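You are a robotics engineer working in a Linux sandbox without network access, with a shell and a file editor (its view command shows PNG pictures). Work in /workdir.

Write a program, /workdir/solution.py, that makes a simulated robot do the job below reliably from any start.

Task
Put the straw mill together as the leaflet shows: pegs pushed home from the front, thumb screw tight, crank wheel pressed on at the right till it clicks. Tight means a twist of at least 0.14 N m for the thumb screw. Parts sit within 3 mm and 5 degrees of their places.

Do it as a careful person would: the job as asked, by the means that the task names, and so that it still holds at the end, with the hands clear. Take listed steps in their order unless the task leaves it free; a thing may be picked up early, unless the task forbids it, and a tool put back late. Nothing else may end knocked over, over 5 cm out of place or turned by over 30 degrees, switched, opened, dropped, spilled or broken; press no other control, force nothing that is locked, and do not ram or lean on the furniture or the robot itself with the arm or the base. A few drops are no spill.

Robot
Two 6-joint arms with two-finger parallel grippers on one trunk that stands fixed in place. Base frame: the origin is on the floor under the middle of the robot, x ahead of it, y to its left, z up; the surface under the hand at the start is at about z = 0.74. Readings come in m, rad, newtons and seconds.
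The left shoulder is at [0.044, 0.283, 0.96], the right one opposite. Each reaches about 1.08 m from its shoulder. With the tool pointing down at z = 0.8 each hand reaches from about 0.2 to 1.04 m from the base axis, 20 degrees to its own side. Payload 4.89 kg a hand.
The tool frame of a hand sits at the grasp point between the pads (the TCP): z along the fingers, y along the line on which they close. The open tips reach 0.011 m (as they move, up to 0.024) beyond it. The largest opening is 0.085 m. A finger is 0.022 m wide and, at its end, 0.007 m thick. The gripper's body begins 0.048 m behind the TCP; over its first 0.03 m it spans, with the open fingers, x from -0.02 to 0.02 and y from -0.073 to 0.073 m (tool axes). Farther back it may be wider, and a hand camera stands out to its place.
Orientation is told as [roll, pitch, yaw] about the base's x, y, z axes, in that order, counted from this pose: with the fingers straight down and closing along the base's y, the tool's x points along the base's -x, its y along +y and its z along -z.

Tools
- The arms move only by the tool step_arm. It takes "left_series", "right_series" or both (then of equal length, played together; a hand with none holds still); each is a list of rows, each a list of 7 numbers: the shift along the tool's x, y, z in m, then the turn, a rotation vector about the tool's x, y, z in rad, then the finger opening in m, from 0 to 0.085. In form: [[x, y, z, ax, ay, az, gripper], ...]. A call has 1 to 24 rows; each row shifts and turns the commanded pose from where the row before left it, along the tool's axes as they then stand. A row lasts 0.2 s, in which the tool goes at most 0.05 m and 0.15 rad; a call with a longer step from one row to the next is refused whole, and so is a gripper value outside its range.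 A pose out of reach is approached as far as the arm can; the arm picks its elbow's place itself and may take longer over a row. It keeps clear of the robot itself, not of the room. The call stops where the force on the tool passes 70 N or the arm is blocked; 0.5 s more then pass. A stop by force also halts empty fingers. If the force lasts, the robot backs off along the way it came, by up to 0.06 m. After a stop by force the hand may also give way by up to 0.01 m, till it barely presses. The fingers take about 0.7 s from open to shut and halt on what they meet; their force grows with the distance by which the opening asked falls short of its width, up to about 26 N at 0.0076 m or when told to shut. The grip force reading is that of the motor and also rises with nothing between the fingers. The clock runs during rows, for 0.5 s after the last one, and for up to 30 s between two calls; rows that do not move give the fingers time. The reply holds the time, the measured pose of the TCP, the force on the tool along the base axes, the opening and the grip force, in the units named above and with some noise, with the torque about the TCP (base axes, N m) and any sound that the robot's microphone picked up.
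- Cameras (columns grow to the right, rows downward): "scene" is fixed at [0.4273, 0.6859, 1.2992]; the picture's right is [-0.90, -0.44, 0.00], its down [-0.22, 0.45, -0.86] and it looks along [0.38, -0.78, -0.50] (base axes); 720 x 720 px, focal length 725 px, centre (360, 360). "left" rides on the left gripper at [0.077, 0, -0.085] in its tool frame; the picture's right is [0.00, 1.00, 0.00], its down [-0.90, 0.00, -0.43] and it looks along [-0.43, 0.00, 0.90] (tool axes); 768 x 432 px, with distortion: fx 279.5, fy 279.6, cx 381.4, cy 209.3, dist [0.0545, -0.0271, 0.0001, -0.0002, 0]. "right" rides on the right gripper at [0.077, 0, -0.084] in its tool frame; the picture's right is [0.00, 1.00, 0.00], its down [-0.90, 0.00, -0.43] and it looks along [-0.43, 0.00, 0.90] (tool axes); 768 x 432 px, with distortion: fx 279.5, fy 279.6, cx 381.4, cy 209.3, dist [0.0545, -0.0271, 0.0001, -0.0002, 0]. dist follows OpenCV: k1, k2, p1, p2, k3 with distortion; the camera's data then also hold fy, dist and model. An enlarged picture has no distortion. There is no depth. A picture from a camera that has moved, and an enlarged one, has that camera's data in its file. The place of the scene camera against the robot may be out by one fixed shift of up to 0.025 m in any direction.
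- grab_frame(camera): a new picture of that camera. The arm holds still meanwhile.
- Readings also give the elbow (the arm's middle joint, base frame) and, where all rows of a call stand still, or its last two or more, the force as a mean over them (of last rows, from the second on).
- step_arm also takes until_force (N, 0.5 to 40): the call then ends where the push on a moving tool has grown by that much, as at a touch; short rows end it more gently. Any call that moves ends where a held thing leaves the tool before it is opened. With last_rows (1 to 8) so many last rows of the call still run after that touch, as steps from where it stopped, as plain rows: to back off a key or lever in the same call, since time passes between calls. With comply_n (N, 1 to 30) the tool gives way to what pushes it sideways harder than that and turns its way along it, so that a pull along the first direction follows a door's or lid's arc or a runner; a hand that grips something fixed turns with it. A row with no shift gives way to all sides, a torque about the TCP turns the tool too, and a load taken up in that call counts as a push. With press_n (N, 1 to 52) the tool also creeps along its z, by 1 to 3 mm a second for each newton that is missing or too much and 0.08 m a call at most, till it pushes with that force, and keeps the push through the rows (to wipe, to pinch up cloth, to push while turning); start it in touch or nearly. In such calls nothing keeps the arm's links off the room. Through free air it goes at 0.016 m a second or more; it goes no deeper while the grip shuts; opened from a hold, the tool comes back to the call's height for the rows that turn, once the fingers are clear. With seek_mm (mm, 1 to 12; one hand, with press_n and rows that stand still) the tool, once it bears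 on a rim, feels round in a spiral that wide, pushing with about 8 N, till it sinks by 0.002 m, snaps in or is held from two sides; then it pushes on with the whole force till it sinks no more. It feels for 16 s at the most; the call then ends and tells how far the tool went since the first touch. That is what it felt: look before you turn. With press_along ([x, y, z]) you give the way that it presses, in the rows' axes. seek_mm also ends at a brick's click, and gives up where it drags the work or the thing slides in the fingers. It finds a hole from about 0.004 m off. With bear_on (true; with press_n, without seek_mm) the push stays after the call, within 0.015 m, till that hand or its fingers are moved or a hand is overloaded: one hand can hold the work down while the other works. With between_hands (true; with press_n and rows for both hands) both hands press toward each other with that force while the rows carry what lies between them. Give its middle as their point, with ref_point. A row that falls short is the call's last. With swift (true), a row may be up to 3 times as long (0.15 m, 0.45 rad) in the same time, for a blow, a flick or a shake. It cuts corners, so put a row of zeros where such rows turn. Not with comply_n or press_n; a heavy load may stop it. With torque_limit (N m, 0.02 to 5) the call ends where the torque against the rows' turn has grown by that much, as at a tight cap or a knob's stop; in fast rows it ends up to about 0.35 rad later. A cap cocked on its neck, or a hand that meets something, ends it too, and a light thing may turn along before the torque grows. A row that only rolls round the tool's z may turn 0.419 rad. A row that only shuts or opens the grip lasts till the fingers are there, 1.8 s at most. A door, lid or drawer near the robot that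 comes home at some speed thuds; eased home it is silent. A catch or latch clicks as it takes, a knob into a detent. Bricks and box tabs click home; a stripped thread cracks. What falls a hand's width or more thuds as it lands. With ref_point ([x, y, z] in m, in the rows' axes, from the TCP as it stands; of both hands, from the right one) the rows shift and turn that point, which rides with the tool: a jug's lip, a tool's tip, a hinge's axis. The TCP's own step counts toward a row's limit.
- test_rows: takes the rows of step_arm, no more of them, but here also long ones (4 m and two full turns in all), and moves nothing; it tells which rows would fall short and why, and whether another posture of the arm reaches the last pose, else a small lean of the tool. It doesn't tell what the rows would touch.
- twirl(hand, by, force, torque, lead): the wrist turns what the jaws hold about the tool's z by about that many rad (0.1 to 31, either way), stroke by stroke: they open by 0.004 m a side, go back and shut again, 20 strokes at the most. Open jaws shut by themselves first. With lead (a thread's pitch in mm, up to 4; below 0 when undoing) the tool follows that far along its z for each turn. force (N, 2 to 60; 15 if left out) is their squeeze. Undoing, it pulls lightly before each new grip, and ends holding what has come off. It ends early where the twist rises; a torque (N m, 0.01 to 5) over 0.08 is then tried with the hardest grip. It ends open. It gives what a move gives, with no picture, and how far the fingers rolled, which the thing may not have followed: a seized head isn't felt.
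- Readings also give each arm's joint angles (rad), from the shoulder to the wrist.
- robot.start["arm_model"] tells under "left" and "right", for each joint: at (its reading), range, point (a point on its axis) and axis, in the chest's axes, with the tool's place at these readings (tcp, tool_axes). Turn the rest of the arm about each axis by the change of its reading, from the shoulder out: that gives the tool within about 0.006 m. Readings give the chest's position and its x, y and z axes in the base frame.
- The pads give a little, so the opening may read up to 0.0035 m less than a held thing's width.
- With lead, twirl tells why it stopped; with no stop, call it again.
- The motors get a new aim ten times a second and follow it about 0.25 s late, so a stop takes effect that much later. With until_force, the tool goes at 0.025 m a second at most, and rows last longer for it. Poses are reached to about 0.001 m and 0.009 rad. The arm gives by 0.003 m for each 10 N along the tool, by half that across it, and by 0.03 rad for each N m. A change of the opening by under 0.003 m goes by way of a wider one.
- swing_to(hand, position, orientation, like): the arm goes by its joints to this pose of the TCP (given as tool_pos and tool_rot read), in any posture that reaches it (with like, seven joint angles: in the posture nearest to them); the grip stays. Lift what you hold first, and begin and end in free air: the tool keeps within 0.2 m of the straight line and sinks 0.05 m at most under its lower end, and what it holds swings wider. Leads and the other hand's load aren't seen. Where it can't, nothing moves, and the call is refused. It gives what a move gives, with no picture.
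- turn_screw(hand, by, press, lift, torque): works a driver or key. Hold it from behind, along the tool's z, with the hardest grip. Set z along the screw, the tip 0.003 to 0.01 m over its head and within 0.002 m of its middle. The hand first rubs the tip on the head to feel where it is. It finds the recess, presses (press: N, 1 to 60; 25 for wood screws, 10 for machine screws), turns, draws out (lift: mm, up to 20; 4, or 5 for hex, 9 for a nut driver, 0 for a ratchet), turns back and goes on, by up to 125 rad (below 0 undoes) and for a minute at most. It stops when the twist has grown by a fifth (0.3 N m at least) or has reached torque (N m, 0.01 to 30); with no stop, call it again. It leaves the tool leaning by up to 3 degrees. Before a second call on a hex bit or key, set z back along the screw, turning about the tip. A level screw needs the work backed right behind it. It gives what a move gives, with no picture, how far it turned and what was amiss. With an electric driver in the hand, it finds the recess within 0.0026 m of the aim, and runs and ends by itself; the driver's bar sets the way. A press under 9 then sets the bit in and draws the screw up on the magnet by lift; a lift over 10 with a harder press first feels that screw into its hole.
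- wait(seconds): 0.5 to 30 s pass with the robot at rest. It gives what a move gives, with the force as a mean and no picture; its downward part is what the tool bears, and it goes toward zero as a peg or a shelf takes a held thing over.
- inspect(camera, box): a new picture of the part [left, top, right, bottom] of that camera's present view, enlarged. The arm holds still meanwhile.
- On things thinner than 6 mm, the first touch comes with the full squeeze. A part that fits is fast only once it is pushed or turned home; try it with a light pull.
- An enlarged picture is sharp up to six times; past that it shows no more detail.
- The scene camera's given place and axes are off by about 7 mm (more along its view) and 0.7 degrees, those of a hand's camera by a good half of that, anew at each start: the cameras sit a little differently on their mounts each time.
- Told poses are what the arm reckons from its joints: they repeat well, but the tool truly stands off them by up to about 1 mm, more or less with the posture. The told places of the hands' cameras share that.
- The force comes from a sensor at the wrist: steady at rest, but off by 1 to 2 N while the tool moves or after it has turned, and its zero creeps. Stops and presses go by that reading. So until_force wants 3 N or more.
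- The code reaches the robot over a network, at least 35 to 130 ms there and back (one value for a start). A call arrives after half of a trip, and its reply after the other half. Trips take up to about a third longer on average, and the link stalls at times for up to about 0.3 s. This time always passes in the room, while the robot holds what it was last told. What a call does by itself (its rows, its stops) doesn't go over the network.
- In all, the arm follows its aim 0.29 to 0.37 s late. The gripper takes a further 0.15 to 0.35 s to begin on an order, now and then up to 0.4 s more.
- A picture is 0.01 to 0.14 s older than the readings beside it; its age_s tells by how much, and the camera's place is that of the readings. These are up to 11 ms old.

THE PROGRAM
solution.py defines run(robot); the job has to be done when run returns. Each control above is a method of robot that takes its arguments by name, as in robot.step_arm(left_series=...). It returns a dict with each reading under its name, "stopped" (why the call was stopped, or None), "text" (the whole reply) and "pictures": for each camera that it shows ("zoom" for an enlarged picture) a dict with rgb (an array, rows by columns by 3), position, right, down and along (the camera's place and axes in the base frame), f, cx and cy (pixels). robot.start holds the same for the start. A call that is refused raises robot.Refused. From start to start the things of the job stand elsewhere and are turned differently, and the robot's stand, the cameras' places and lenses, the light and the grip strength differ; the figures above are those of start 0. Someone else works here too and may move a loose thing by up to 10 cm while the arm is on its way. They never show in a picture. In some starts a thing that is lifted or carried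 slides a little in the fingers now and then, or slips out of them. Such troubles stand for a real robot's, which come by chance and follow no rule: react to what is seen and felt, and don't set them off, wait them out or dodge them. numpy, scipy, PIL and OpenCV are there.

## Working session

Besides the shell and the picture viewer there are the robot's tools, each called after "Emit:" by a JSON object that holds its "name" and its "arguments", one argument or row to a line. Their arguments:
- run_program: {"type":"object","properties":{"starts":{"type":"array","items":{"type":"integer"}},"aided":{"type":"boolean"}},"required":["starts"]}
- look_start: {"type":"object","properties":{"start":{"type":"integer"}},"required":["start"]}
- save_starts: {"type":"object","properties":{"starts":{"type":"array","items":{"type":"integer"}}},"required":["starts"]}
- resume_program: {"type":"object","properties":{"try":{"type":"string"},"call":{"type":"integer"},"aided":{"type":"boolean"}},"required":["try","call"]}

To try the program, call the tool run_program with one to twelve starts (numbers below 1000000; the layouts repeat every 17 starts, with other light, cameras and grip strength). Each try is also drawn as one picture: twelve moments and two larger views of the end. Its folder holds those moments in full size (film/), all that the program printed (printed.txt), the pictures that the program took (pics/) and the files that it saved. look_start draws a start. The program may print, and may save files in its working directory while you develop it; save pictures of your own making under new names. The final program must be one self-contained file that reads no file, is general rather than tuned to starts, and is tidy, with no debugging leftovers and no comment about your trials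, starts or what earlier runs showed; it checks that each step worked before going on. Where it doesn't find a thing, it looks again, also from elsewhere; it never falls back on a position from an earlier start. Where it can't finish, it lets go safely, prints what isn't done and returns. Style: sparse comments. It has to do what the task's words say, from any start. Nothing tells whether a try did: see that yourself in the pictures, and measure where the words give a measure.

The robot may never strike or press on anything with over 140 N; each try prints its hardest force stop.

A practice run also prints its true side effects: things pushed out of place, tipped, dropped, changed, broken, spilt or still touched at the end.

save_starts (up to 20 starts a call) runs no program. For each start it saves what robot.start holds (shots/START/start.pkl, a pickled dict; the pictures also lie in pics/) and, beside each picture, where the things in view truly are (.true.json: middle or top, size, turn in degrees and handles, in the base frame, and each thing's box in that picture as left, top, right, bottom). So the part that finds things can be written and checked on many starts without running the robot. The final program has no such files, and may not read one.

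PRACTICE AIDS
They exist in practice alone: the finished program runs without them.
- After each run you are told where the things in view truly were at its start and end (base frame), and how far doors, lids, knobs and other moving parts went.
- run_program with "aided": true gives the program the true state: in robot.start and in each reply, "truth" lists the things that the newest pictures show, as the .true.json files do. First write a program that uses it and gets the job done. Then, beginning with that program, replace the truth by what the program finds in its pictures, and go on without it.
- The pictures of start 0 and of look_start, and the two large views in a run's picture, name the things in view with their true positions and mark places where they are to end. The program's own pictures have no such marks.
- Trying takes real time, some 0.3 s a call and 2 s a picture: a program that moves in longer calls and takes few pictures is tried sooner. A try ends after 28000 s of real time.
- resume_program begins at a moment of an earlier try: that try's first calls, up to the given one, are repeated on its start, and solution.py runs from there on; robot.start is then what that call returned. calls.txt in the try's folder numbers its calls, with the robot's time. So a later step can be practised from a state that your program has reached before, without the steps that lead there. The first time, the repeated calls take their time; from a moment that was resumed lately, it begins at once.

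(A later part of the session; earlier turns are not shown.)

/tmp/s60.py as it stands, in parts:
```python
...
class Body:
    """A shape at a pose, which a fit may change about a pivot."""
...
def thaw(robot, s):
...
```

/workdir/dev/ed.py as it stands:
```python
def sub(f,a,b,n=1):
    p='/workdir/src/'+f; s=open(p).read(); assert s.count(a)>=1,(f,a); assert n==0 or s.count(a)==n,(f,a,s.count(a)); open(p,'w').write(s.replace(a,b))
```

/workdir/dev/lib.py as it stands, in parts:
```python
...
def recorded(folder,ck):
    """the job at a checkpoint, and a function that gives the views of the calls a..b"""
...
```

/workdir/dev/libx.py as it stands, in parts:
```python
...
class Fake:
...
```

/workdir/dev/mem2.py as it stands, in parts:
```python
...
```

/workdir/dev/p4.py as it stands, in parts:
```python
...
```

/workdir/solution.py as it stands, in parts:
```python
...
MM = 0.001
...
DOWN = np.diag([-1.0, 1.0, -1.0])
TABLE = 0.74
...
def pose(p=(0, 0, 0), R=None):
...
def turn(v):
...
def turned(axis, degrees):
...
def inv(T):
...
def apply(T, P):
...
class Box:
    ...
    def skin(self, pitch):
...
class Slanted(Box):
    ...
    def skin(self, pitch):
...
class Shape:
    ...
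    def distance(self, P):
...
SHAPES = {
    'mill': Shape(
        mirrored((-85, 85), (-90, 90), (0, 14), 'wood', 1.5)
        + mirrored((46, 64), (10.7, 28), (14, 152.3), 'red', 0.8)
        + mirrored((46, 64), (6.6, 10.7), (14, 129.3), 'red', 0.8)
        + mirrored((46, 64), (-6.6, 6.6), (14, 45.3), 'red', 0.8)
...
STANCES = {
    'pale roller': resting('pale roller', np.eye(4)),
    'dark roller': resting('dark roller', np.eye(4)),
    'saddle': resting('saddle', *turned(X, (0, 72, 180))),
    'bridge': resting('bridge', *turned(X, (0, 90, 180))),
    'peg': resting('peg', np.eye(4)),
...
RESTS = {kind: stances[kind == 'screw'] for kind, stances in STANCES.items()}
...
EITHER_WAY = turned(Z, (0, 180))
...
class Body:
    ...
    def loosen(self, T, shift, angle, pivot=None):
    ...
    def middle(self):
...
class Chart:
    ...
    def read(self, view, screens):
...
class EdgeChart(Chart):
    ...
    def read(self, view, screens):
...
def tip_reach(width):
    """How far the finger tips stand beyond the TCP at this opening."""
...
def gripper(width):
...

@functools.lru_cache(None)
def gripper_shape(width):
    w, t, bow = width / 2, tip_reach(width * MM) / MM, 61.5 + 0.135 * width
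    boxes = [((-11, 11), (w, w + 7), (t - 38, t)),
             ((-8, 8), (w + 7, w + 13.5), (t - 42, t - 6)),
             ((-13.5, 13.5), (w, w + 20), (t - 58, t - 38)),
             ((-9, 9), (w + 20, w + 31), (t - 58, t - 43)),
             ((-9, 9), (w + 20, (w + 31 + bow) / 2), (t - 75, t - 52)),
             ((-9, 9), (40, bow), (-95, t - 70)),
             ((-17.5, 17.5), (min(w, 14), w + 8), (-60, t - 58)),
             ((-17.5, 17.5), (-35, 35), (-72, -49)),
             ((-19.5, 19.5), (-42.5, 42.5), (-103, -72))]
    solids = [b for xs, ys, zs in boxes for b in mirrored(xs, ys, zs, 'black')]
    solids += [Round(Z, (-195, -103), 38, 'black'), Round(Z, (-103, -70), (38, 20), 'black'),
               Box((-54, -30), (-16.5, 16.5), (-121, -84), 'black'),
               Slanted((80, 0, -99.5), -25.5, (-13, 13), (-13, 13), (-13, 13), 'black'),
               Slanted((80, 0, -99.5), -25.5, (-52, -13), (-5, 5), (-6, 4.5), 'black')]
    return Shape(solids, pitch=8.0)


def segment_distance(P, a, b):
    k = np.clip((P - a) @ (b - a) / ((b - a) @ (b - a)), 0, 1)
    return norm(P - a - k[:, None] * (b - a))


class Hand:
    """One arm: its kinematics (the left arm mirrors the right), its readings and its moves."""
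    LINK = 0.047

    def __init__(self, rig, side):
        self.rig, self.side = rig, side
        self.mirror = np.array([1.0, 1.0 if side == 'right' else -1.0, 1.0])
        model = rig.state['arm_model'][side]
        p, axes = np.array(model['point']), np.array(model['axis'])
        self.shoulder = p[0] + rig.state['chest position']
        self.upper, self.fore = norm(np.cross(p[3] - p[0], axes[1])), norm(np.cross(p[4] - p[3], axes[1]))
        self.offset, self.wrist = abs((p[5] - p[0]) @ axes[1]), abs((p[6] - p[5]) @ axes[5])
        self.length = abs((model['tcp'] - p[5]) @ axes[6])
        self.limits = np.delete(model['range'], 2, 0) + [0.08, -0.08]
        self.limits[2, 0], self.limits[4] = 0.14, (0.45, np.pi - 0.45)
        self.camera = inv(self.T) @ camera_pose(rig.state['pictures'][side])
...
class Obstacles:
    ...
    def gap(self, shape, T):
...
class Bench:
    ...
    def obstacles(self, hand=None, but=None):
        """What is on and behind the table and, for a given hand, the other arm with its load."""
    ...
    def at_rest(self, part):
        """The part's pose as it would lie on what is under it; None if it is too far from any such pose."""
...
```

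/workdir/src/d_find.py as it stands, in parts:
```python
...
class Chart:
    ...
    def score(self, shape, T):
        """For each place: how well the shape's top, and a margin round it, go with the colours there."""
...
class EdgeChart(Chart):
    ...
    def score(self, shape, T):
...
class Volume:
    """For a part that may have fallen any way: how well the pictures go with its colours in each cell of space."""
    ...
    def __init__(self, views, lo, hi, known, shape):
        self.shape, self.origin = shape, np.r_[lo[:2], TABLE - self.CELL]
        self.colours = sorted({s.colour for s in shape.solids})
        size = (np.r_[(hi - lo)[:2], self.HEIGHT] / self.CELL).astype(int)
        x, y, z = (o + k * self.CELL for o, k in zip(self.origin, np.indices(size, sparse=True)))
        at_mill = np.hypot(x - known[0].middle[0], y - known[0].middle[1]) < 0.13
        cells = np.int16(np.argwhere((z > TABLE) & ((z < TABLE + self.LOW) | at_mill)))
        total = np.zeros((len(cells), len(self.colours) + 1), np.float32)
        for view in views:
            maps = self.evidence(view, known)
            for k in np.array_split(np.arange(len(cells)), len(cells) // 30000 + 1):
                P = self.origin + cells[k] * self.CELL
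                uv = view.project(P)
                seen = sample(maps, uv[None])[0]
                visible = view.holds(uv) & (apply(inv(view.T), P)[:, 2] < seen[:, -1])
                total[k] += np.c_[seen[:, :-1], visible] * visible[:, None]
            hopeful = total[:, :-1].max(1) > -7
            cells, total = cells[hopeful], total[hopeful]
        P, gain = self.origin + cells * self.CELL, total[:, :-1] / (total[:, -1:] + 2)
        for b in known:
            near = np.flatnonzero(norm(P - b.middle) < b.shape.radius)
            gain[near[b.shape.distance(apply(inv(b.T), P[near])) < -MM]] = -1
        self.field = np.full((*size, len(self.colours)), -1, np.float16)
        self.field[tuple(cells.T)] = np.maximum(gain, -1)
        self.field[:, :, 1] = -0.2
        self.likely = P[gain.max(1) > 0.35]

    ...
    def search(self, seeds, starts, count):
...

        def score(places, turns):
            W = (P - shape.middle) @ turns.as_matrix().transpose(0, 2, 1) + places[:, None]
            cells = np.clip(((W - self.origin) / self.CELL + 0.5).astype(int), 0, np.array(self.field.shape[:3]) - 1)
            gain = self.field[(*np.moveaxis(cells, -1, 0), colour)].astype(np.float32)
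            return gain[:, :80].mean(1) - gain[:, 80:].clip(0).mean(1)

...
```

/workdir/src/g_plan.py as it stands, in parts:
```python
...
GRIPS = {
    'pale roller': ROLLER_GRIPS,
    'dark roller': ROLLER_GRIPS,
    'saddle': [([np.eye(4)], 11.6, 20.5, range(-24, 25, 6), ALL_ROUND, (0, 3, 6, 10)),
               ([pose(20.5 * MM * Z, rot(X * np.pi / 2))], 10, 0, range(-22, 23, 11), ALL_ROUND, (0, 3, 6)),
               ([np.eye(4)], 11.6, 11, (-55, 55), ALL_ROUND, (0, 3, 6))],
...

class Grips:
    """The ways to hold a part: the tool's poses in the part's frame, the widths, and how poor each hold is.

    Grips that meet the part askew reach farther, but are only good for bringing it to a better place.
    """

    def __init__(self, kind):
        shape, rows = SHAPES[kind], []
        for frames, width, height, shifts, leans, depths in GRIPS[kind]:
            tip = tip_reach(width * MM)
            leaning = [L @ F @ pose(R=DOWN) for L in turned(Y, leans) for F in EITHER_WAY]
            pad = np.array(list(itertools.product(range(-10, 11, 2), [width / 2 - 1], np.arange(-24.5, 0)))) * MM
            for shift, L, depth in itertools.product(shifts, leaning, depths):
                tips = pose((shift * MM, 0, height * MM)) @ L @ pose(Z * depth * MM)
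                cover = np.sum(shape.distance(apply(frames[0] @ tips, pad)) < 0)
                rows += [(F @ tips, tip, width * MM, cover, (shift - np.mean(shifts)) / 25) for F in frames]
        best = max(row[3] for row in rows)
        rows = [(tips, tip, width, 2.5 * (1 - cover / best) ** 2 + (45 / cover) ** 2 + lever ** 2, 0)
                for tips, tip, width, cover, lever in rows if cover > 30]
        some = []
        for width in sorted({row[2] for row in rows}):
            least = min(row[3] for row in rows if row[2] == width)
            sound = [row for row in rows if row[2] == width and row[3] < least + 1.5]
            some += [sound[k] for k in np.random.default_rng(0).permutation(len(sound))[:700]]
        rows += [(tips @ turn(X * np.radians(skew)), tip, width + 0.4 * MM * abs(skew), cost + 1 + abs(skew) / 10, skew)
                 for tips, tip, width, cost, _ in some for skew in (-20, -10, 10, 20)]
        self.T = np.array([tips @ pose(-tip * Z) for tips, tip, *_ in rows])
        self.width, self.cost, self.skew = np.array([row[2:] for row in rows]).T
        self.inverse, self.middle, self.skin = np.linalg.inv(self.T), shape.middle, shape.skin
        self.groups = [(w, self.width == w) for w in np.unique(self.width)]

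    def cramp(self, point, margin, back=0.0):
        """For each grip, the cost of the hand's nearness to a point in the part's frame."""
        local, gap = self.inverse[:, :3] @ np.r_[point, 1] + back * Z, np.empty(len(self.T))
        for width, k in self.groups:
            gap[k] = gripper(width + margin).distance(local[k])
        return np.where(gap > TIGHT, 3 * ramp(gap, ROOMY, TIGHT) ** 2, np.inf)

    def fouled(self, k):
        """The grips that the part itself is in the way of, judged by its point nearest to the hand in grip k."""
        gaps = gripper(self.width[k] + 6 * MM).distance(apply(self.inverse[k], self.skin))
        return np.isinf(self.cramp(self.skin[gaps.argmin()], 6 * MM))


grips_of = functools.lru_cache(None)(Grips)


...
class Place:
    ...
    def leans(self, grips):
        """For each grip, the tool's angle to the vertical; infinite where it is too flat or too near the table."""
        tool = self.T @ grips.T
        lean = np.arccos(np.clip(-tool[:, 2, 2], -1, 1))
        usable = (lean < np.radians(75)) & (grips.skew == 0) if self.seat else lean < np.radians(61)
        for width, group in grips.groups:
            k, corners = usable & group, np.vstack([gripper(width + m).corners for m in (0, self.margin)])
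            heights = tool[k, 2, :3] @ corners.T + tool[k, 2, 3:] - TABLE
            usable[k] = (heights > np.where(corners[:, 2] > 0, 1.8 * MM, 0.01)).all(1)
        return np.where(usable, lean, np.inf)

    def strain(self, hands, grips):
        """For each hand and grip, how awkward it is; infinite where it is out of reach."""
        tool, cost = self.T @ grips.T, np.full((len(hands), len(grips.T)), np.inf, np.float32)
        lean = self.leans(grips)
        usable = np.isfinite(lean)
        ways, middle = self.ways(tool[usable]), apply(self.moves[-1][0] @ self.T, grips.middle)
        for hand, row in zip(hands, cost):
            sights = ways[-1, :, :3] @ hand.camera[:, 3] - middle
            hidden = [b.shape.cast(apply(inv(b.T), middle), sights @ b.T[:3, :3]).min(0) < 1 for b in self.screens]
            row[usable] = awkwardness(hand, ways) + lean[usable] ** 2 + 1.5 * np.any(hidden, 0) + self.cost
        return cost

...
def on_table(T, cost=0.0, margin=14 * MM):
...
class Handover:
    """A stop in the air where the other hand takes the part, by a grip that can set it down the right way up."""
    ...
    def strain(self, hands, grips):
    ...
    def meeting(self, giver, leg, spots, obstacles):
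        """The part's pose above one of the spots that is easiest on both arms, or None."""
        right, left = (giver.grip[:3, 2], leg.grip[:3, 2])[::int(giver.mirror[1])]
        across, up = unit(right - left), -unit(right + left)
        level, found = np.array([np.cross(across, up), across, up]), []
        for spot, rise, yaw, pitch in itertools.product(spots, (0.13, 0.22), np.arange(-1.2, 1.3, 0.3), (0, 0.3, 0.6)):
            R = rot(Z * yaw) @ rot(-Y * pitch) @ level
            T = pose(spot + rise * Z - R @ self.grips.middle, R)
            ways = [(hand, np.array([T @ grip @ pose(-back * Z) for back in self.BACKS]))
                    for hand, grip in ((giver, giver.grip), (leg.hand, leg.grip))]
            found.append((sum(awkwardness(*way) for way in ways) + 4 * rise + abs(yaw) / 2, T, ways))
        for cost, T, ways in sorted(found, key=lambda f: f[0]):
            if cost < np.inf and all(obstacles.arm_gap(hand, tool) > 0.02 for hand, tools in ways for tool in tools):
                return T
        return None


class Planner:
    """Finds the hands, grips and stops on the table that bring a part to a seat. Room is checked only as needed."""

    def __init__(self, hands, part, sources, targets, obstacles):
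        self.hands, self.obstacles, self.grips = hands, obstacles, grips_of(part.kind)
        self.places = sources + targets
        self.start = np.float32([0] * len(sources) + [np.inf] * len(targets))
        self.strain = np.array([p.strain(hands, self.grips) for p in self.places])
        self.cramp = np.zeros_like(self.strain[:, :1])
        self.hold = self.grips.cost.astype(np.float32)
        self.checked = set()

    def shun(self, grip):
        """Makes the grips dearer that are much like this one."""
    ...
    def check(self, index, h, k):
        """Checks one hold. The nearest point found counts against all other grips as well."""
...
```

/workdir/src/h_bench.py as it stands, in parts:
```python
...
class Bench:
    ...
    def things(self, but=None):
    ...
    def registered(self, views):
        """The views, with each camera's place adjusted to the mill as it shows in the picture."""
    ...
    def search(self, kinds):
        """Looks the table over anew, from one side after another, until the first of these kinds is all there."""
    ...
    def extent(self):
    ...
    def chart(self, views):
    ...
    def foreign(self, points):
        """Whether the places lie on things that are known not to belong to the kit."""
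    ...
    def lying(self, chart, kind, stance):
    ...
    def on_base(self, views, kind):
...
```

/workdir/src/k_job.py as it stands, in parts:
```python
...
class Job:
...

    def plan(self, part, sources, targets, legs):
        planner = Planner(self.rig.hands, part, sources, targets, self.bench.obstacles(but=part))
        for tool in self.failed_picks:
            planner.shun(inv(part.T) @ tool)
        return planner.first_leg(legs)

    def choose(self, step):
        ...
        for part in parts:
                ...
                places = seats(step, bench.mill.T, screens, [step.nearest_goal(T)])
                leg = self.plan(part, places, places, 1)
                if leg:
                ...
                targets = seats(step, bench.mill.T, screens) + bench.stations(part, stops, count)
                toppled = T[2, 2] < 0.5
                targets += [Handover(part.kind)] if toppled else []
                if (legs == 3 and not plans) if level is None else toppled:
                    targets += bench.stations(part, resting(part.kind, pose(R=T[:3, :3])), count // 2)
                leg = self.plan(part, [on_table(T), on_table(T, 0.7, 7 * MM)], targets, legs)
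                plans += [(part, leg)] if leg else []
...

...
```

```bash
cd /workdir/dev && python - <<'P'
from ed import sub
p='/workdir/src/g_plan.py'; s=open(p).read()
a=s.index('class Grips:'); b=s.index('    def cramp(self')
s=s[:a]+'''@functools.lru_cache(None)
def square_grips(kind):
    """The poses of the finger tips in the part's frame, the widths, and how poor each hold is."""
    rows = []
    for frames, width, height, shifts, leans, depths in GRIPS[kind]:
        leaning = [L @ F @ pose(R=DOWN) for L in turned(Y, leans) for F in EITHER_WAY]
        pad = np.array(list(itertools.product(range(-10, 11, 2), [width / 2 - 1], np.arange(-24.5, 0)))) * MM
        for shift, L, depth in itertools.product(shifts, leaning, depths):
            tips = pose((shift * MM, 0, height * MM)) @ L @ pose(Z * depth * MM)
            cover = np.sum(SHAPES[kind].distance(apply(frames[0] @ tips, pad)) < 0)
            rows += [(F @ tips, width * MM, cover, (shift - np.mean(shifts)) / 25) for F in frames if cover > 30]
    tips, width, cover, lever = map(np.array, zip(*rows))
    return tips, width, 2.5 * (1 - cover / cover.max()) ** 2 + (45 / cover) ** 2 + lever ** 2


class Grips:
    """The ways to hold a part, as poses of the tool in the part's frame.

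    Grips that meet the part askew reach farther, but are only good for bringing it to a better place.
    """
    SKEWS = (0, -10, 10, -20, 20)

    def __init__(self, part, hands):
        tips, width, cost = square_grips(part.kind)
        self.part, self.skew = part, np.repeat(self.SKEWS, len(tips))
        self.T = np.vstack([tips @ A for A in turned(X, self.SKEWS)])
        self.width, self.cost = np.tile([width, cost], len(self.SKEWS))
        self.T[:, :3, 3] -= self.T[:, :3, 2] * tip_reach(self.width)[:, None]
        self.width += 0.4 * MM * abs(self.skew)
        self.cost += (self.skew != 0) + abs(self.skew) / 10
        in_reach = np.isfinite(on_table(part.T, 0, 7 * MM).strain(hands, self)).any(0)
        order = np.argsort(np.tile(cost, len(self.SKEWS)) + np.random.default_rng(0).uniform(0, 3, len(self.T)))
        kept = np.r_[:len(tips), order[(in_reach & (self.skew != 0))[order]][:4000]]
        self.T, self.width, self.cost, self.skew = (a[kept] for a in (self.T, self.width, self.cost, self.skew))
        self.inverse = np.linalg.inv(self.T)

    @property
    def groups(self):
        return [(width, self.width == width) for width in np.unique(self.width)]

'''+s[b:]
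open(p,'w').write(s)
sub('g_plan.py','''        gaps = gripper(self.width[k] + 6 * MM).distance(apply(self.inverse[k], self.skin))
        return np.isinf(self.cramp(self.skin[gaps.argmin()], 6 * MM))


grips_of = functools.lru_cache(None)(Grips)
''','''        skin = self.part.shape.skin
        gaps = gripper(self.width[k] + 6 * MM).distance(apply(self.inverse[k], skin))
        return np.isinf(self.cramp(skin[gaps.argmin()], 6 * MM))
''')
sub('g_plan.py','self.T, grips.middle)','self.T, grips.part.shape.middle)')
sub('g_plan.py','self.grips.middle','self.grips.part.shape.middle')
sub('g_plan.py','''    def __init__(self, kind):
        self.grips, self.takers = grips_of(kind), {}
        leans = on_table(pose((TABLE - MM) * Z) @ RESTS[kind]).leans(self.grips)
        self.cost = np.where(self.grips.skew, np.inf, self.grips.cost + leans ** 2)
''','''    def __init__(self, grips):
        self.grips, self.takers = grips, {}
        leans = on_table(pose((TABLE - MM) * Z) @ RESTS[grips.part.kind]).leans(grips)
        self.cost = np.where(grips.skew, np.inf, grips.cost + leans ** 2)
''')
sub('g_plan.py','''hands, part, sources, targets, obstacles):
        self.hands, self.obstacles, self.grips = hands, obstacles, grips_of(part.kind)''','''hands, grips, sources, targets, obstacles):
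        self.hands, self.grips, self.obstacles = hands, grips, obstacles''')
sub('k_job.py','''    def plan(self, part, sources, targets, legs):
        planner = Planner(self.rig.hands, part, sources, targets, self.bench.obstacles(but=part))
        for tool in self.failed_picks:
            planner.shun(inv(part.T) @ tool)''','''    def plan(self, grips, sources, targets, legs):
        planner = Planner(self.rig.hands, grips, sources, targets, self.bench.obstacles(but=grips.part))
        for tool in self.failed_picks:
            planner.shun(inv(grips.part.T) @ tool)''')
sub('k_job.py','self.plan(part, places, places, 1)','self.plan(Grips(part, self.rig.hands), places, places, 1)')
sub('k_job.py','''                toppled = T[2, 2] < 0.5
                targets += [Handover(part.kind)] if toppled else []''','''                grips, toppled = Grips(part, self.rig.hands), T[2, 2] < 0.5
                targets += [Handover(grips)] if toppled else []''')
sub('k_job.py','self.plan(part, [on_table(T)','self.plan(grips, [on_table(T)')
P
cat > p15.py <<'P'
# free grips for the hardest source poses, old against new sampling, under pose noise
import os,resource
from libx import *
import libx; libx.note=lambda *a:None
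new='square_grips' in dir()
def best(job,part,obs):
    g=Grips(part,job.rig.hands) if new else grips_of(part.kind)
    P=Planner(job.rig.hands,g if new else part,[on_table(part.T,0,7*MM)],[],obs)
    while True:
        cc=P.strain[0]+P.hold+P.cramp[0]; h,k=np.unravel_index(cc.argmin(),cc.shape)
        if not np.isfinite(cc[h,k]): return '.'
        if (0,h,k) in P.checked: return str(int(abs(g.skew[k])//10))
        P.check(0,h,k)
for f,kind,c,sd,sa in (('lay/1.pkl','guide',None,.001,.01),('lay/8.pkl','bridge',None,.001,.01),('lay/11.pkl','saddle',None,.001,.01),('lay/1.pkl','guide',None,.02,.4),('lay/8.pkl','bridge',None,.02,.4),('lay/11.pkl','saddle',None,.02,.4),('../runs/042_start74/ck231.pkl','bridge',(1.075,-.444),.025,5),('../runs/042_start74/ck231.pkl','guide',(1.05,.11),.025,5)):
    rng=np.random.default_rng(1); job=thaw(Fake(None),pickle.load(open(f,'rb'))); b=job.bench
    part=max((p for p in b.loose if p.kind==kind),key=lambda p:p.middle[0]); obs=b.obstacles(but=part); out=''; T0=b.at_rest(part); t=time.time()
    if c: T0=pose((*c,TABLE))@STANCES[kind][0]
    for i in range(30):
        T=pose((*rng.normal(0,sd,2),0))@T0@turn(T0[2,:3]*rng.normal(0,sa)); part.loosen(T,0,0)
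        out+='_' if obs.gap(part.shape,pose(.003*Z)@T)<0 else best(job,part,obs)
    print(f[-12:],kind,sd,out,out.count('.'),f'{time.time()-t:.0f}s',flush=True)
print('rss',resource.getrusage(0).ru_maxrss//1024)
P
cd /workdir && ./mkfinal.sh && cd dev && export OMP_NUM_THREADS=1 && (SRC=/workdir/final_039.py python p15.py > /tmp/a.txt 2>&1 & SRC=/workdir/solution.py python p15.py > /tmp/b.txt 2>&1; wait); cat /tmp/a.txt; echo; cat /tmp/b.txt
```

```text
once: ['run']
attr never read: set()
contours {'eye', 'pitch'}
long: []
  2254  13825 111406 solution.py
lay/1.pkl guide 0.001 111111111111111111111111111111 0 5s
lay/8.pkl bridge 0.001 111111111111111111111111111111 0 1s
lay/11.pkl saddle 0.001 00000000_0_0__00000_0000000_00 0 6s
lay/1.pkl guide 0.02 11110010_1_.101010.1000000.001 3 3s
lay/8.pkl bridge 0.02 100001000011001010000001000000 0 1s
lay/11.pkl saddle 0.02 0002___1_02_____10_____00_2_02 0 3s
74/ck231.pkl bridge 0.025 .0.00.0.0..00000.0...0....0000 14 1s
74/ck231.pkl guide 0.025 0000000000__0000000000000.0.00 2 2s
rss 146

lay/1.pkl guide 0.001 111111111111111111111111111111 0 7s
lay/8.pkl bridge 0.001 111111111111111111111111111111 0 2s
lay/11.pkl saddle 0.001 00000000_0_0__00000_0000000_00 0 6s
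lay/1.pkl guide 0.02 11110010_1_1101010110000001001 0 6s
lay/8.pkl bridge 0.02 100001000011001010000001000000 0 2s
lay/11.pkl saddle 0.02 0002___1_02_____10_____00_2_02 0 2s
74/ck231.pkl bridge 0.025 .0200.0201.00000.0...02.2.0000 9 1s
74/ck231.pkl guide 0.025 0000000000__0000000000000.0.00 2 3s
rss 193
```

```bash
cd /workdir/dev && export OMP_NUM_THREADS=1 && (timeout 560 python p4.py lay/{0..8}.pkl > /tmp/p4a.txt 2>&1 & timeout 560 python p4.py lay/{9..16}.pkl > /tmp/p4b.txt 2>&1; wait); cat /tmp/p4a.txt /tmp/p4b.txt; cat mem2.py; cat ../src/y_dev.py | head -120
```

```text
['lay', '0.pkl'] [ 0.84 -0.03] sa l3.3 20/20 w12 1s|ba r5.4^ 11/11 w54 4s|cr r4.0 40/52 w56 2s
['lay', '1.pkl'] [ 0.84 -0.08] sa l3.9 30/30 w12 1s|ba l7.4 0/0 w54[ 0.66 -0.  ] r4.2 0/0 w54 10s|fr l8.4 31/31 w58k[ 0.66 -0.  ] r0.6 12/12 w54 3s|cr r3.9 40/52 w56 2s
['lay', '2.pkl'] [ 0.84 -0.08] ri r3.7 0/0 w18[ 0.68 -0.02] r0.5 0/0 w18 1s|ba r4.8^ 6/6 w54 4s|cr r3.9 40/52 w56 2s
['lay', '3.pkl'] [ 0.89 -0.13] pa r3.6 19/7 w40 5s|br r3.3 40/40 w32 0s|ri r3.7 0/0 w18[ 0.73 -0.05] r0.5 0/0 w18 1s|ba r5.6^ 11/11 w54 2s|cr r4.2 40/52 w56 2s
['lay', '4.pkl'] [ 0.89 -0.08] pa l4.8^ 14/19 w40 5s|sa r3.4 20/20 w12 1s|ba l10.8 0/0 w54[0.71 0.  ] r7.6^^ 15/15 w54 22s|cr r3.9 40/52 w56 2s
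['lay', '5.pkl'] [ 0.84 -0.13] ba r3.6 0/0 w54 2s|cr r3.8 40/52 w56 2s
['lay', '6.pkl'] [ 0.89 -0.13] pa r3.4 19/7 w40 5s|br r5.3 40/40 w32 0s|ba r5.8^ 11/11 w54 2s|cr r3.8 40/52 w56 1s
['lay', '7.pkl'] [ 0.84 -0.08] ba l7.4 0/0 w54[ 0.66 -0.  ] r4.2 0/0 w54 14s|cr r3.9 40/52 w56 1s
['lay', '8.pkl'] [ 0.89 -0.03] sa r3.9 30/30 w12 1s|br r8.5 10/10 w36k[ 0.75 -0.25] r1.4 30/30 w32 1s|ba l14.9 0/0 w54[0.73 0.09] r11.5^^ 19/19 w54 19s|cr r4.0 40/50 w56 1s
['lay', '9.pkl'] [0.73 0.19] cr r7.3 30/60 w56[0.33 0.03] l1.6 20/20 w56 8s
['lay', '10.pkl'] [ 0.84 -0.08] ba r4.4 0/0 w54 3s|cr r3.9 40/52 w56 1s
['lay', '11.pkl'] [ 0.89 -0.03] sa l11.4 22/22 w20k[0.81 0.13] r3.9 30/30 w12 2s|ba r11.1^^ 18/18 w54 9s|cr r4.0 40/50 w56 2s
['lay', '12.pkl'] [ 0.84 -0.03] ba r5.4^ 11/11 w54 4s|cr r4.0 40/50 w56 1s
['lay', '13.pkl'] [ 0.84 -0.08] ba r5.1^ 6/6 w54 4s|cr r3.9 40/52 w56 2s
['lay', '14.pkl'] [ 0.84 -0.03] ba r5.4^ 11/11 w54 4s|cr r4.1 40/52 w56 1s
['lay', '15.pkl'] [ 0.84 -0.08] ba r4.5 0/0 w54 3s|cr r3.9 40/52 w56 1s
['lay', '16.pkl'] [ 0.89 -0.03] sa r3.9 30/30 w12 1s|br r4.6 20/20 w32 0s|ba l14.3 0/0 w54[ 0.71 -0.09] r11.1^^ 17/17 w54 20s|cr r4.0 40/50 w56 2s
from lib import *
import lib,resource
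print('import',m())
job,V=recorded('036_start68',478); b=job.bench; print('pics',m())
views=V(479,495); close=V(496,514); print(len(views),len(close),views[0].rgb.shape,close[-1].rgb.shape,'views',m())
b.registered(close); t=time.time()
ch=b.chart(views); [list(b.lying(ch,'guide',s)) for s in STANCES['guide']]; print('lying',m(),time.time()-t)
list(b.fallen(views+close,'guide')); print('fallen',m(),time.time()-t)
list(b.on_base(close,'guide')); print('base',m(),time.time()-t)


import pickle, time
np.set_printoptions(precision=1, suppress=True, linewidth=200)
LOG, PICS, CALLS = [], [], [0]
def note(*a):
    line = f'[{CALLS[0]}] ' + ' '.join(f'{v:.2f}' if isinstance(v, float) else '(' + ' '.join(f'{u:.2f}' if isinstance(u, float) else str(u) for u in v) + ')' if isinstance(v, tuple) else str(v) for v in a)
    with open('log.txt', 'a') as f:
        f.write(line + '\n')
_call = Rig.call
def call(self, name, **kw):
    CALLS[0] += 1
    r = _call(self, name, **kw)
    if name == 'inspect':
        PICS.append((kw['camera'], r['pictures']['zoom'], {k: v for k, v in self.state.items() if k != 'pictures'}))
    with open('replies.txt', 'a') as f:
        f.write(f'[{CALLS[0]}] {name} ' + str({k: (len(v) if 'series' in k else v) for k, v in kw.items()}) + '\n' + r['text'] + '\n\n')
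    return r
Rig.call = call
def show(view, bodies, others=()):
    im = view.rgb[:, :, ::-1].clip(0, 255).astype(np.uint8).copy()
    for t in trace_all([view], bodies, others, 0.001):
        gap, bel, W = t.match(0.0004)
        for p, b in zip(view.project(W), bel):
            cv2.circle(im, tuple(int(x) for x in p * 16), 14, (255, 255, 0) if b > .3 else (255, 0, 255), -1, cv2.LINE_AA, 4)
    cv2.imwrite(f'o{CALLS[0]:03d}{"s" if im.shape[0] > 600 else "h"}.jpg', im)
SNAPS = []
def frozen(b):
    def plain(b): return (b.kind, b.T.tolist())
    rig = b.rig
    return dict(calls=CALLS[0], mounts={k: m.x.tolist() for k, m in rig.mounts.items()}, fixtures=[plain(x) for x in b.fixtures], loose=[plain(x) for x in b.loose],
                 mounted=[plain(x) for x in b.mounted.values()], steps=[STEPS.index(x) for x in b.mounted], clutter=b.clutter.astype(np.float32), scenery=b.scenery.astype(np.float32), spots=b.spots.astype(np.float32), brink=b.brink[::5].astype(np.float32), wall=b.wall, arm_model=rig.state['arm_model'],
                 hands=[(h.opening, h.load and plain(h.load), None if h.grip is None else h.grip.tolist(), h.camera.tolist(), h.aim.tolist()) for h in rig.hands],
                 lenses={k: {**v, 'rgb': v['rgb'].shape} for k, v in rig.lenses.items()}, state={k: v for k, v in rig.state.items() if k != 'pictures'})
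def snapshot(b, what, hand, arg):
    SNAPS.append((what, hand and hand.side, arg, len(PICS), {**frozen(b), 'clutter': np.zeros((0, 3)), 'scenery': np.zeros((0, 3)), 'spots': np.zeros((0, 3)), 'brink': np.zeros((0, 3))}))
def checkpoint(job, **extra):
    b = job.bench
    if b.mill is None or not len(b.spots): return
    pickle.dump({**frozen(b), 'extra': extra}, open(f'ck{CALLS[0]:03d}.pkl', 'wb'))
def thaw(robot, s):
    class Proxy:
        start = {**s['state'], 'pictures': {k: {**v, 'rgb': np.zeros(v['rgb'], np.uint8)} for k, v in s['lenses'].items()}}
        def __getattr__(self, k): return getattr(robot, k)
    job = Job(Proxy())
    def body(x): return Body(x[0], np.array(x[1]))
    b = job.bench
    for k, x in s['mounts'].items(): job.rig.mounts[k].x = np.array(x)
    b.fixtures, b.loose, b.mounted = ([body(x) for x in s[k]] for k in ('fixtures', 'loose', 'mounted'))
    b.mounted = dict(zip([STEPS[i] for i in s.get('steps', range(10))], b.mounted))
    b.mill, b.clutter, b.spots = b.fixtures[0], s['clutter'].astype(float), s['spots'].astype(float)
    for h, (o, load, grip, cam, aim) in zip(job.rig.hands, s['hands']):
        h.opening, h.load, h.grip, h.camera, h.aim = o, load and body(load), grip and np.array(grip), np.array(cam), np.array(aim)
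    for h in job.rig.hands: h.home = resting_pose(h, job.rig.eye(None)[:3, 3], b.mill.middle)
    job.extra = s.get('extra'); b.scenery = s.get('scenery', b.scenery)
    b.wall = s.get('wall', np.r_[-b.mill.T[:3, 1], b.mill.T[:3, 1] @ b.mill.T[:3, 3] + 0.451])
    b.brink = s['brink'].astype(float) if 'brink' in s else np.repeat(b.spots[b.spots[:, 3] < 0.012, :3], 3, 0); b.spots = b.spots[:, :3]
    return job
def restore(robot, blob):
    import base64, zlib
    s = pickle.loads(zlib.decompress(base64.b64decode(blob)))
    CALLS[0] = s['calls']
    return thaw(robot, s)
def tail(rig):
    return [l[:90] for l in rig.state['text'].split('\n') if not l.startswith(('left_', 'right_', 'clock', 'chest', 'left joints', 'right joints'))]
```

```bash
cd /workdir/dev && export OMP_NUM_THREADS=1 && cat > mem3.py <<'P'
from lib import *
import lib,tracemalloc
job,V=recorded('036_start68',478); b=job.bench
tracemalloc.start()
def m(tag,t=[time.time()]):
    c,p=tracemalloc.get_traced_memory(); print(tag,c>>20,p>>20,f'{time.time()-t[0]:.1f}s'); tracemalloc.reset_peak(); t[0]=time.time()
views=V(479,495); close=V(496,514); m(f'views {len(views)} {len(close)}')
b.registered(close); m('reg')
ch=b.chart(views); m('chart'); [list(b.lying(ch,'guide',s)) for s in STANCES['guide']]; m('lying')
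vol=Volume(views+close,*b.extent(),b.things(),SHAPES['guide']); m('volume')
g=vol.search(vol.likely[~b.foreign(vol.likely)],[],20); m('search'); print([(round(float(s),3),T[:3,3].round(4).tolist()) for s,T in g[:3]]); del vol
r=list(b.on_base(close,'guide')); m('base'); del ch
for k in GRIPS:
    Grips(Body(k,pose((.7,-.2,TABLE))@STANCES[k][0]),job.rig.hands); m(k)
P
python mem3.py
```

```text
views 8 9 67 73 0.3s
reg 68 70 1.2s
chart 93 120 1.6s
lying 114 138 10.7s
volume 138 252 11.3s
search 138 256 21.5s
[(0.494, [1.0299, 0.1, 0.7445]), (0.491, [1.0241, 0.0971, 0.7439]), (0.489, [1.0311, 0.099, 0.7443])]
base 115 235 45.8s
pale roller 69 158 0.6s
dark roller 70 159 0.6s
saddle 71 94 1.3s
bridge 72 116 1.4s
peg 73 88 0.4s
screw 73 88 0.2s
guide 74 136 1.2s
wheel 76 150 0.8s
```

```bash
cd /workdir/dev && export OMP_NUM_THREADS=1 && python - <<'P'
from ed import sub
sub('d_find.py','''        cells = np.int16(np.argwhere((z > TABLE) & ((z < TABLE + self.LOW) | at_mill)))
''','''        cells = np.flatnonzero((z > TABLE) & ((z < TABLE + self.LOW) | at_mill)).astype(np.int32)
''')
sub('d_find.py','P = self.origin + cells[k] * self.CELL','P = self.origin + np.c_[np.unravel_index(cells[k], size)] * self.CELL')
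sub('d_find.py','''        P, gain = self.origin + cells * self.CELL, total[:, :-1] / (total[:, -1:] + 2)
''','''        P, gain = self.origin + np.c_[np.unravel_index(cells, size)] * self.CELL, total[:, :-1] / (total[:, -1:] + 2)
''')
sub('d_find.py','self.field[tuple(cells.T)] =','self.field[np.unravel_index(cells, size)] =')
sub('d_find.py','''        def score(places, turns):
''','''        def score(places, turns):
            if len(places) > 1500:
                return np.r_[score(places[:1500], turns[:1500]), score(places[1500:], turns[1500:])]
''')
sub('g_plan.py','''            heights = tool[k, 2, :3] @ corners.T + tool[k, 2, 3:] - TABLE
            usable[k] = (heights > np.where(corners[:, 2] > 0, 1.8 * MM, 0.01)).all(1)
''','''            floors = np.float32(np.c_[corners, -np.where(corners[:, 2] > 0, 1.8 * MM, 0.01)])
            usable[k] = (np.float32(np.c_[tool[k, 2, :3], tool[k, 3, 3]]) @ floors.T).min(1) > TABLE - tool[k, 2, 3]
''') if False else None
P
python mem3.py; cd .. && ./mkfinal.sh && cp solution.py final_043.py
```

```text
views 8 9 67 73 0.3s
reg 68 70 1.3s
chart 93 120 1.7s
lying 114 138 9.6s
volume 138 242 8.3s
search 138 156 15.8s
[(0.494, [1.0299, 0.1, 0.7445]), (0.491, [1.0241, 0.0971, 0.7439]), (0.489, [1.0311, 0.099, 0.7443])]
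base 115 235 36.0s
pale roller 69 158 0.4s
dark roller 70 159 0.3s
saddle 71 94 0.8s
bridge 72 116 0.9s
peg 73 88 0.3s
screw 73 88 0.2s
guide 74 136 0.8s
wheel 76 150 0.6s
once: ['run']
attr never read: set()
contours {'pitch', 'eye'}
long: []
  2256  13837 111629 solution.py
```

```bash
cd /workdir && (nohup bash -c 'for i in $(seq 1 1500); do echo $(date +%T) $(free -m | awk "NR==2{print \$3}") $(ps -eo rss,comm | awk "/python/{printf \"%d \", \$1/1024}"); sleep 5; done' > /tmp/rss.txt 2>&1 &) ; df -h /workdir | tail -1; cmp solution.py final_043.py && echo same
```

```text
/dev/vda        252G   40G   42G  49% /
same
```

Emit:
{"name": "run_program", "arguments": {
  "starts": [164,165,166,167,168,169,170,171]
}}

```text
start 164: the program ran to its end; ended at 991 s after 433 calls; force stops 0; side effects: none; picture: runs/043_start164/film.png
truly, at the start (base frame, m): long pale roller middle [0.814, 0.238, 0.765], turned 97.0 degrees; short dark roller middle [0.893, 0.249, 0.765], turned 87.0 degrees; brass saddle middle [0.913, 0.076, 0.753], turned 167.0 degrees; beech bridge middle [0.934, -0.394, 0.749], turned -154.0 degrees; locking peg middle [0.891, -0.15, 0.749], turned -95.0 degrees; straw guide middle [0.706, 0.066, 0.75], turned -114.0 degrees; locking peg middle [0.746, -0.2, 0.749], turned -93.0 degrees; straw guide middle [0.871, 0.379, 0.75], turned -11.0 degrees; thumb screw middle [0.899, -0.265, 0.766], turned -179.0 degrees; crank wheel middle [0.763, -0.292, 0.76], turned -99.0 degrees; roller rest middle [0.853, 0.248, 0.745], turned -89.0 degrees; screw block middle [0.899, -0.265, 0.752], turned -89.0 degrees
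truly, at the end (base frame, m): long pale roller middle [0.89, -0.038, 0.792], turned 0.0 degrees; short dark roller middle [0.889, -0.029, 0.832], turned 0.0 degrees; brass saddle middle [0.89, -0.03, 0.85], turned -90.0 degrees; beech bridge middle [0.89, -0.031, 0.878], turned -90.0 degrees; locking peg middle [0.88, -0.086, 0.878], turned -90.0 degrees; straw guide middle [0.946, -0.03, 0.804], turned 90.0 degrees; locking peg middle [0.88, 0.024, 0.878], turned -90.0 degrees; straw guide middle [0.834, -0.031, 0.804], turned 90.0 degrees; thumb screw middle [0.89, -0.031, 0.886], turned 123.0 degrees; crank wheel middle [0.89, -0.118, 0.792], turned 1.0 degrees
thumb screw: tight at 0.29 N m
The straw mill is put together.

start 165: the program ran to its end; ended at 917 s after 412 calls; force stops 0; side effects: none; picture: runs/043_start165/film.png
truly, at the start (base frame, m): long pale roller middle [0.744, 0.239, 0.765], turned 81.0 degrees; short dark roller middle [0.824, 0.228, 0.765], turned 71.0 degrees; brass saddle middle [0.686, 0.114, 0.753], turned -11.0 degrees; beech bridge middle [0.951, -0.26, 0.749], turned 109.0 degrees; locking peg middle [0.682, -0.083, 0.749], turned 142.0 degrees; straw guide middle [0.647, 0.211, 0.75], turned -95.0 degrees; locking peg middle [0.789, -0.184, 0.749], turned -63.0 degrees; straw guide middle [1.004, 0.305, 0.75], turned 152.0 degrees; thumb screw middle [0.704, -0.271, 0.762], turned -122.0 degrees; crank wheel middle [0.712, -0.377, 0.76], turned -119.0 degrees; screw block middle [0.82, -0.35, 0.752], turned -90.0 degrees
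truly, at the end (base frame, m): long pale roller middle [0.84, -0.038, 0.792], turned 0.0 degrees; short dark roller middle [0.841, -0.029, 0.832], turned 0.0 degrees; brass saddle middle [0.84, -0.03, 0.85], turned 90.0 degrees; beech bridge middle [0.84, -0.031, 0.878], turned -90.0 degrees; locking peg middle [0.83, 0.024, 0.878], turned -90.0 degrees; straw guide middle [0.896, -0.031, 0.804], turned -90.0 degrees; locking peg middle [0.83, -0.086, 0.878], turned -90.0 degrees; straw guide middle [0.784, -0.031, 0.804], turned 90.0 degrees; thumb screw middle [0.84, -0.031, 0.886], turned 138.0 degrees; crank wheel middle [0.84, -0.118, 0.792], turned 5.0 degrees
thumb screw: tight at 0.36 N m
The straw mill is put together.

start 166: the program ran to its end; ended at 1137 s after 469 calls; force stops 0; side effects: none; picture: runs/043_start166/film.png
truly, at the start (base frame, m): long pale roller middle [0.908, 0.109, 0.765], turned 90.0 degrees; short dark roller middle [0.989, 0.111, 0.765], turned 81.0 degrees; brass saddle middle [0.784, 0.144, 0.753], turned 42.0 degrees; beech bridge middle [0.91, -0.451, 0.749], turned -179.0 degrees; locking peg middle [0.72, -0.212, 0.749], turned -129.0 degrees; straw guide middle [0.684, 0.26, 0.75], turned -61.0 degrees; locking peg middle [0.926, -0.197, 0.749], turned -77.0 degrees; straw guide middle [0.803, 0.294, 0.75], turned -70.0 degrees; thumb screw middle [0.796, -0.348, 0.762], turned 1.0 degrees; crank wheel middle [0.696, -0.316, 0.76], turned -25.0 degrees; screw block middle [0.807, -0.375, 0.752], turned -72.0 degrees
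truly, at the end (base frame, m): long pale roller middle [0.84, -0.088, 0.792], turned 0.0 degrees; short dark roller middle [0.841, -0.079, 0.832], turned -180.0 degrees; brass saddle middle [0.84, -0.08, 0.85], turned 90.0 degrees; beech bridge middle [0.84, -0.081, 0.878], turned 90.0 degrees; locking peg middle [0.83, -0.025, 0.878], turned -91.0 degrees; straw guide middle [0.896, -0.081, 0.804], turned -90.0 degrees; locking peg middle [0.83, -0.135, 0.878], turned -90.0 degrees; straw guide middle [0.784, -0.08, 0.804], turned -90.0 degrees; thumb screw middle [0.84, -0.081, 0.886], turned -86.0 degrees; crank wheel middle [0.84, -0.168, 0.792], turned 179.0 degrees
thumb screw: tight at 0.30 N m
back guide: the guide slipped out of the fingers
front guide: the guide slipped out of the fingers
The straw mill is put together.

start 167: the program ran to its end; ended at 1270 s after 558 calls; force stops 0; side effects: none; picture: runs/043_start167/film.png
truly, at the start (base frame, m): long pale roller middle [0.78, 0.25, 0.765], turned 73.0 degrees; short dark roller middle [0.858, 0.229, 0.765], turned 64.0 degrees; brass saddle middle [0.683, 0.086, 0.753], turned 1.0 degrees; beech bridge middle [0.681, -0.426, 0.749], turned -162.0 degrees; locking peg middle [0.828, -0.18, 0.749], turned -120.0 degrees; straw guide middle [0.658, 0.203, 0.75], turned 162.0 degrees; locking peg middle [0.825, -0.25, 0.749], turned -108.0 degrees; straw guide middle [0.683, 0.386, 0.75], turned -22.0 degrees; thumb screw middle [0.72, -0.213, 0.766], turned -155.0 degrees; crank wheel middle [0.833, -0.35, 0.76], turned -113.0 degrees; screw block middle [0.72, -0.213, 0.752], turned -65.0 degrees; roller rest middle [0.821, 0.244, 0.745], turned -112.0 degrees
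truly, at the end (base frame, m): long pale roller middle [0.84, -0.038, 0.792], turned 0.0 degrees; short dark roller middle [0.839, -0.029, 0.832], turned 0.0 degrees; brass saddle middle [0.84, -0.03, 0.85], turned -90.0 degrees; beech bridge middle [0.84, -0.031, 0.878], turned -90.0 degrees; locking peg middle [0.83, -0.086, 0.878], turned -90.0 degrees; straw guide middle [0.896, -0.031, 0.804], turned 90.0 degrees; locking peg middle [0.83, 0.024, 0.878], turned -90.0 degrees; straw guide middle [0.784, -0.03, 0.804], turned 90.0 degrees; thumb screw middle [0.84, -0.031, 0.886], turned 112.0 degrees; crank wheel middle [0.84, -0.118, 0.792], turned 169.0 degrees
bridge: the bridge slipped out of the fingers
thumb screw: tight at 0.37 N m
front guide: the guide slipped out of the fingers
The straw mill is put together.

start 168: the program ran to its end; ended at 1829 s after 770 calls; force stops 0; side effects: none; picture: runs/043_start168/film.png
truly, at the start (base frame, m): long pale roller middle [0.919, 0.135, 0.765], turned 94.0 degrees; short dark roller middle [0.999, 0.142, 0.765], turned 84.0 degrees; brass saddle middle [0.736, -0.016, 0.753], turned -103.0 degrees; beech bridge middle [1.003, -0.408, 0.749], turned -28.0 degrees; locking peg middle [0.905, -0.221, 0.749], turned -76.0 degrees; straw guide middle [0.913, 0.269, 0.75], turned 170.0 degrees; locking peg middle [0.707, -0.207, 0.749], turned -62.0 degrees; straw guide middle [0.702, 0.13, 0.75], turned 87.0 degrees; thumb screw middle [0.791, -0.39, 0.762], turned 23.0 degrees; crank wheel middle [0.671, -0.35, 0.76], turned -86.0 degrees
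truly, at the end (base frame, m): long pale roller middle [0.84, -0.088, 0.792], turned 0.0 degrees; short dark roller middle [0.839, -0.079, 0.832], turned 0.0 degrees; brass saddle middle [0.84, -0.08, 0.85], turned -90.0 degrees; beech bridge middle [0.84, -0.08, 0.878], turned 90.0 degrees; locking peg middle [0.83, -0.136, 0.878], turned -90.0 degrees; straw guide middle [0.896, -0.08, 0.804], turned -90.0 degrees; locking peg middle [0.83, -0.026, 0.878], turned -90.0 degrees; straw guide middle [0.784, -0.08, 0.804], turned -90.0 degrees; thumb screw middle [0.84, -0.08, 0.886], turned -65.0 degrees; crank wheel middle [0.84, -0.168, 0.792], turned 179.0 degrees
saddle: the saddle slipped out of the fingers
saddle: the saddle slipped out of the fingers
thumb screw: tight at 0.35 N m
back guide: the guide slipped out of the fingers
front guide: the guide is not where it was
front guide: the guide is not where it was
crank wheel: the wheel slipped out of the fingers
The straw mill is put together.

start 169: the program ran to its end; ended at 1017 s after 437 calls; force stops 0; side effects: none; picture: runs/043_start169/film.png
truly, at the start (base frame, m): long pale roller middle [0.836, 0.153, 0.765], turned 123.0 degrees; short dark roller middle [0.902, 0.199, 0.765], turned 114.0 degrees; brass saddle middle [0.72, 0.287, 0.753], turned 83.0 degrees; beech bridge middle [0.96, -0.264, 0.749], turned 98.0 degrees; locking peg middle [0.714, -0.094, 0.749], turned 65.0 degrees; straw guide middle [1.004, 0.335, 0.75], turned 108.0 degrees; locking peg middle [0.763, -0.176, 0.749], turned -97.0 degrees; straw guide middle [0.87, 0.328, 0.75], turned 82.0 degrees; thumb screw middle [0.863, -0.356, 0.766], turned -172.0 degrees; crank wheel middle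 [0.779, -0.358, 0.76], turned 101.0 degrees
truly, at the end (base frame, m): long pale roller middle [0.89, -0.038, 0.792], turned 0.0 degrees; short dark roller middle [0.889, -0.029, 0.832], turned 0.0 degrees; brass saddle middle [0.89, -0.029, 0.85], turned 90.0 degrees; beech bridge middle [0.89, -0.03, 0.878], turned 90.0 degrees; locking peg middle [0.88, -0.085, 0.878], turned -90.0 degrees; straw guide middle [0.834, -0.03, 0.804], turned 90.0 degrees; locking peg middle [0.88, 0.025, 0.878], turned -90.0 degrees; straw guide middle [0.946, -0.03, 0.804], turned -90.0 degrees; thumb screw middle [0.89, -0.03, 0.886], turned -50.0 degrees; crank wheel middle [0.89, -0.118, 0.792], turned 2.0 degrees
thumb screw: tight at 0.34 N m
The straw mill is put together.

start 170: the program ran to its end; ended at 1010 s after 443 calls; force stops 0; side effects: none; picture: runs/043_start170/film.png
truly, at the start (base frame, m): long pale roller middle [0.915, 0.178, 0.765], turned 81.0 degrees; short dark roller middle [0.995, 0.167, 0.765], turned 71.0 degrees; brass saddle middle [0.795, 0.348, 0.753], turned 6.0 degrees; beech bridge middle [0.97, -0.178, 0.749], turned -105.0 degrees; locking peg middle [0.748, -0.169, 0.749], turned -120.0 degrees; straw guide middle [0.673, 0.018, 0.75], turned 63.0 degrees; locking peg middle [0.748, -0.262, 0.749], turned -79.0 degrees; straw guide middle [0.708, 0.216, 0.75], turned 54.0 degrees; thumb screw middle [0.854, -0.309, 0.762], turned 88.0 degrees; crank wheel middle [0.745, -0.356, 0.76], turned 71.0 degrees
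truly, at the end (base frame, m): long pale roller middle [0.84, -0.038, 0.792], turned -180.0 degrees; short dark roller middle [0.839, -0.029, 0.832], turned 0.0 degrees; brass saddle middle [0.84, -0.03, 0.85], turned -90.0 degrees; beech bridge middle [0.84, -0.03, 0.878], turned -90.0 degrees; locking peg middle [0.83, -0.085, 0.878], turned -90.0 degrees; straw guide middle [0.896, -0.03, 0.804], turned -90.0 degrees; locking peg middle [0.83, 0.025, 0.878], turned -90.0 degrees; straw guide middle [0.784, -0.03, 0.804], turned 90.0 degrees; thumb screw middle [0.84, -0.03, 0.886], turned -13.0 degrees; crank wheel middle [0.841, -0.118, 0.792], turned 177.0 degrees
pale roller: the pale roller has shifted too far in the fingers
thumb screw: tight at 0.21 N m
The straw mill is put together.

start 171: the program ran to its end; ended at 984 s after 414 calls; force stops 0; side effects: none; picture: runs/043_start171/film.png
truly, at the start (base frame, m): long pale roller middle [0.803, 0.136, 0.765], turned 100.0 degrees; short dark roller middle [0.882, 0.152, 0.765], turned 91.0 degrees; brass saddle middle [0.97, 0.299, 0.753], turned -54.0 degrees; beech bridge middle [0.976, -0.217, 0.749], turned 49.0 degrees; locking peg middle [0.738, -0.248, 0.749], turned -104.0 degrees; straw guide middle [0.801, 0.291, 0.75], turned -139.0 degrees; locking peg middle [0.788, -0.321, 0.749], turned -111.0 degrees; straw guide middle [0.989, -0.018, 0.75], turned 81.0 degrees; thumb screw middle [0.811, -0.4, 0.762], turned -63.0 degrees; crank wheel middle [0.705, -0.423, 0.76], turned -34.0 degrees; roller rest middle [0.842, 0.149, 0.745], turned -85.0 degrees; screw block middle [0.809, -0.431, 0.752], turned -115.0 degrees
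truly, at the end (base frame, m): long pale roller middle [0.84, -0.088, 0.792], turned -180.0 degrees; short dark roller middle [0.839, -0.079, 0.831], turned 0.0 degrees; brass saddle middle [0.84, -0.08, 0.85], turned -90.0 degrees; beech bridge middle [0.84, -0.08, 0.878], turned 90.0 degrees; locking peg middle [0.83, -0.135, 0.878], turned -90.0 degrees; straw guide middle [0.896, -0.08, 0.804], turned 90.0 degrees; locking peg middle [0.83, -0.025, 0.878], turned -90.0 degrees; straw guide middle [0.784, -0.08, 0.804], turned -90.0 degrees; thumb screw middle [0.84, -0.08, 0.886], turned -157.0 degrees; crank wheel middle [0.84, -0.168, 0.792], turned 179.0 degrees
thumb screw: tight at 0.50 N m
The straw mill is put together.
```

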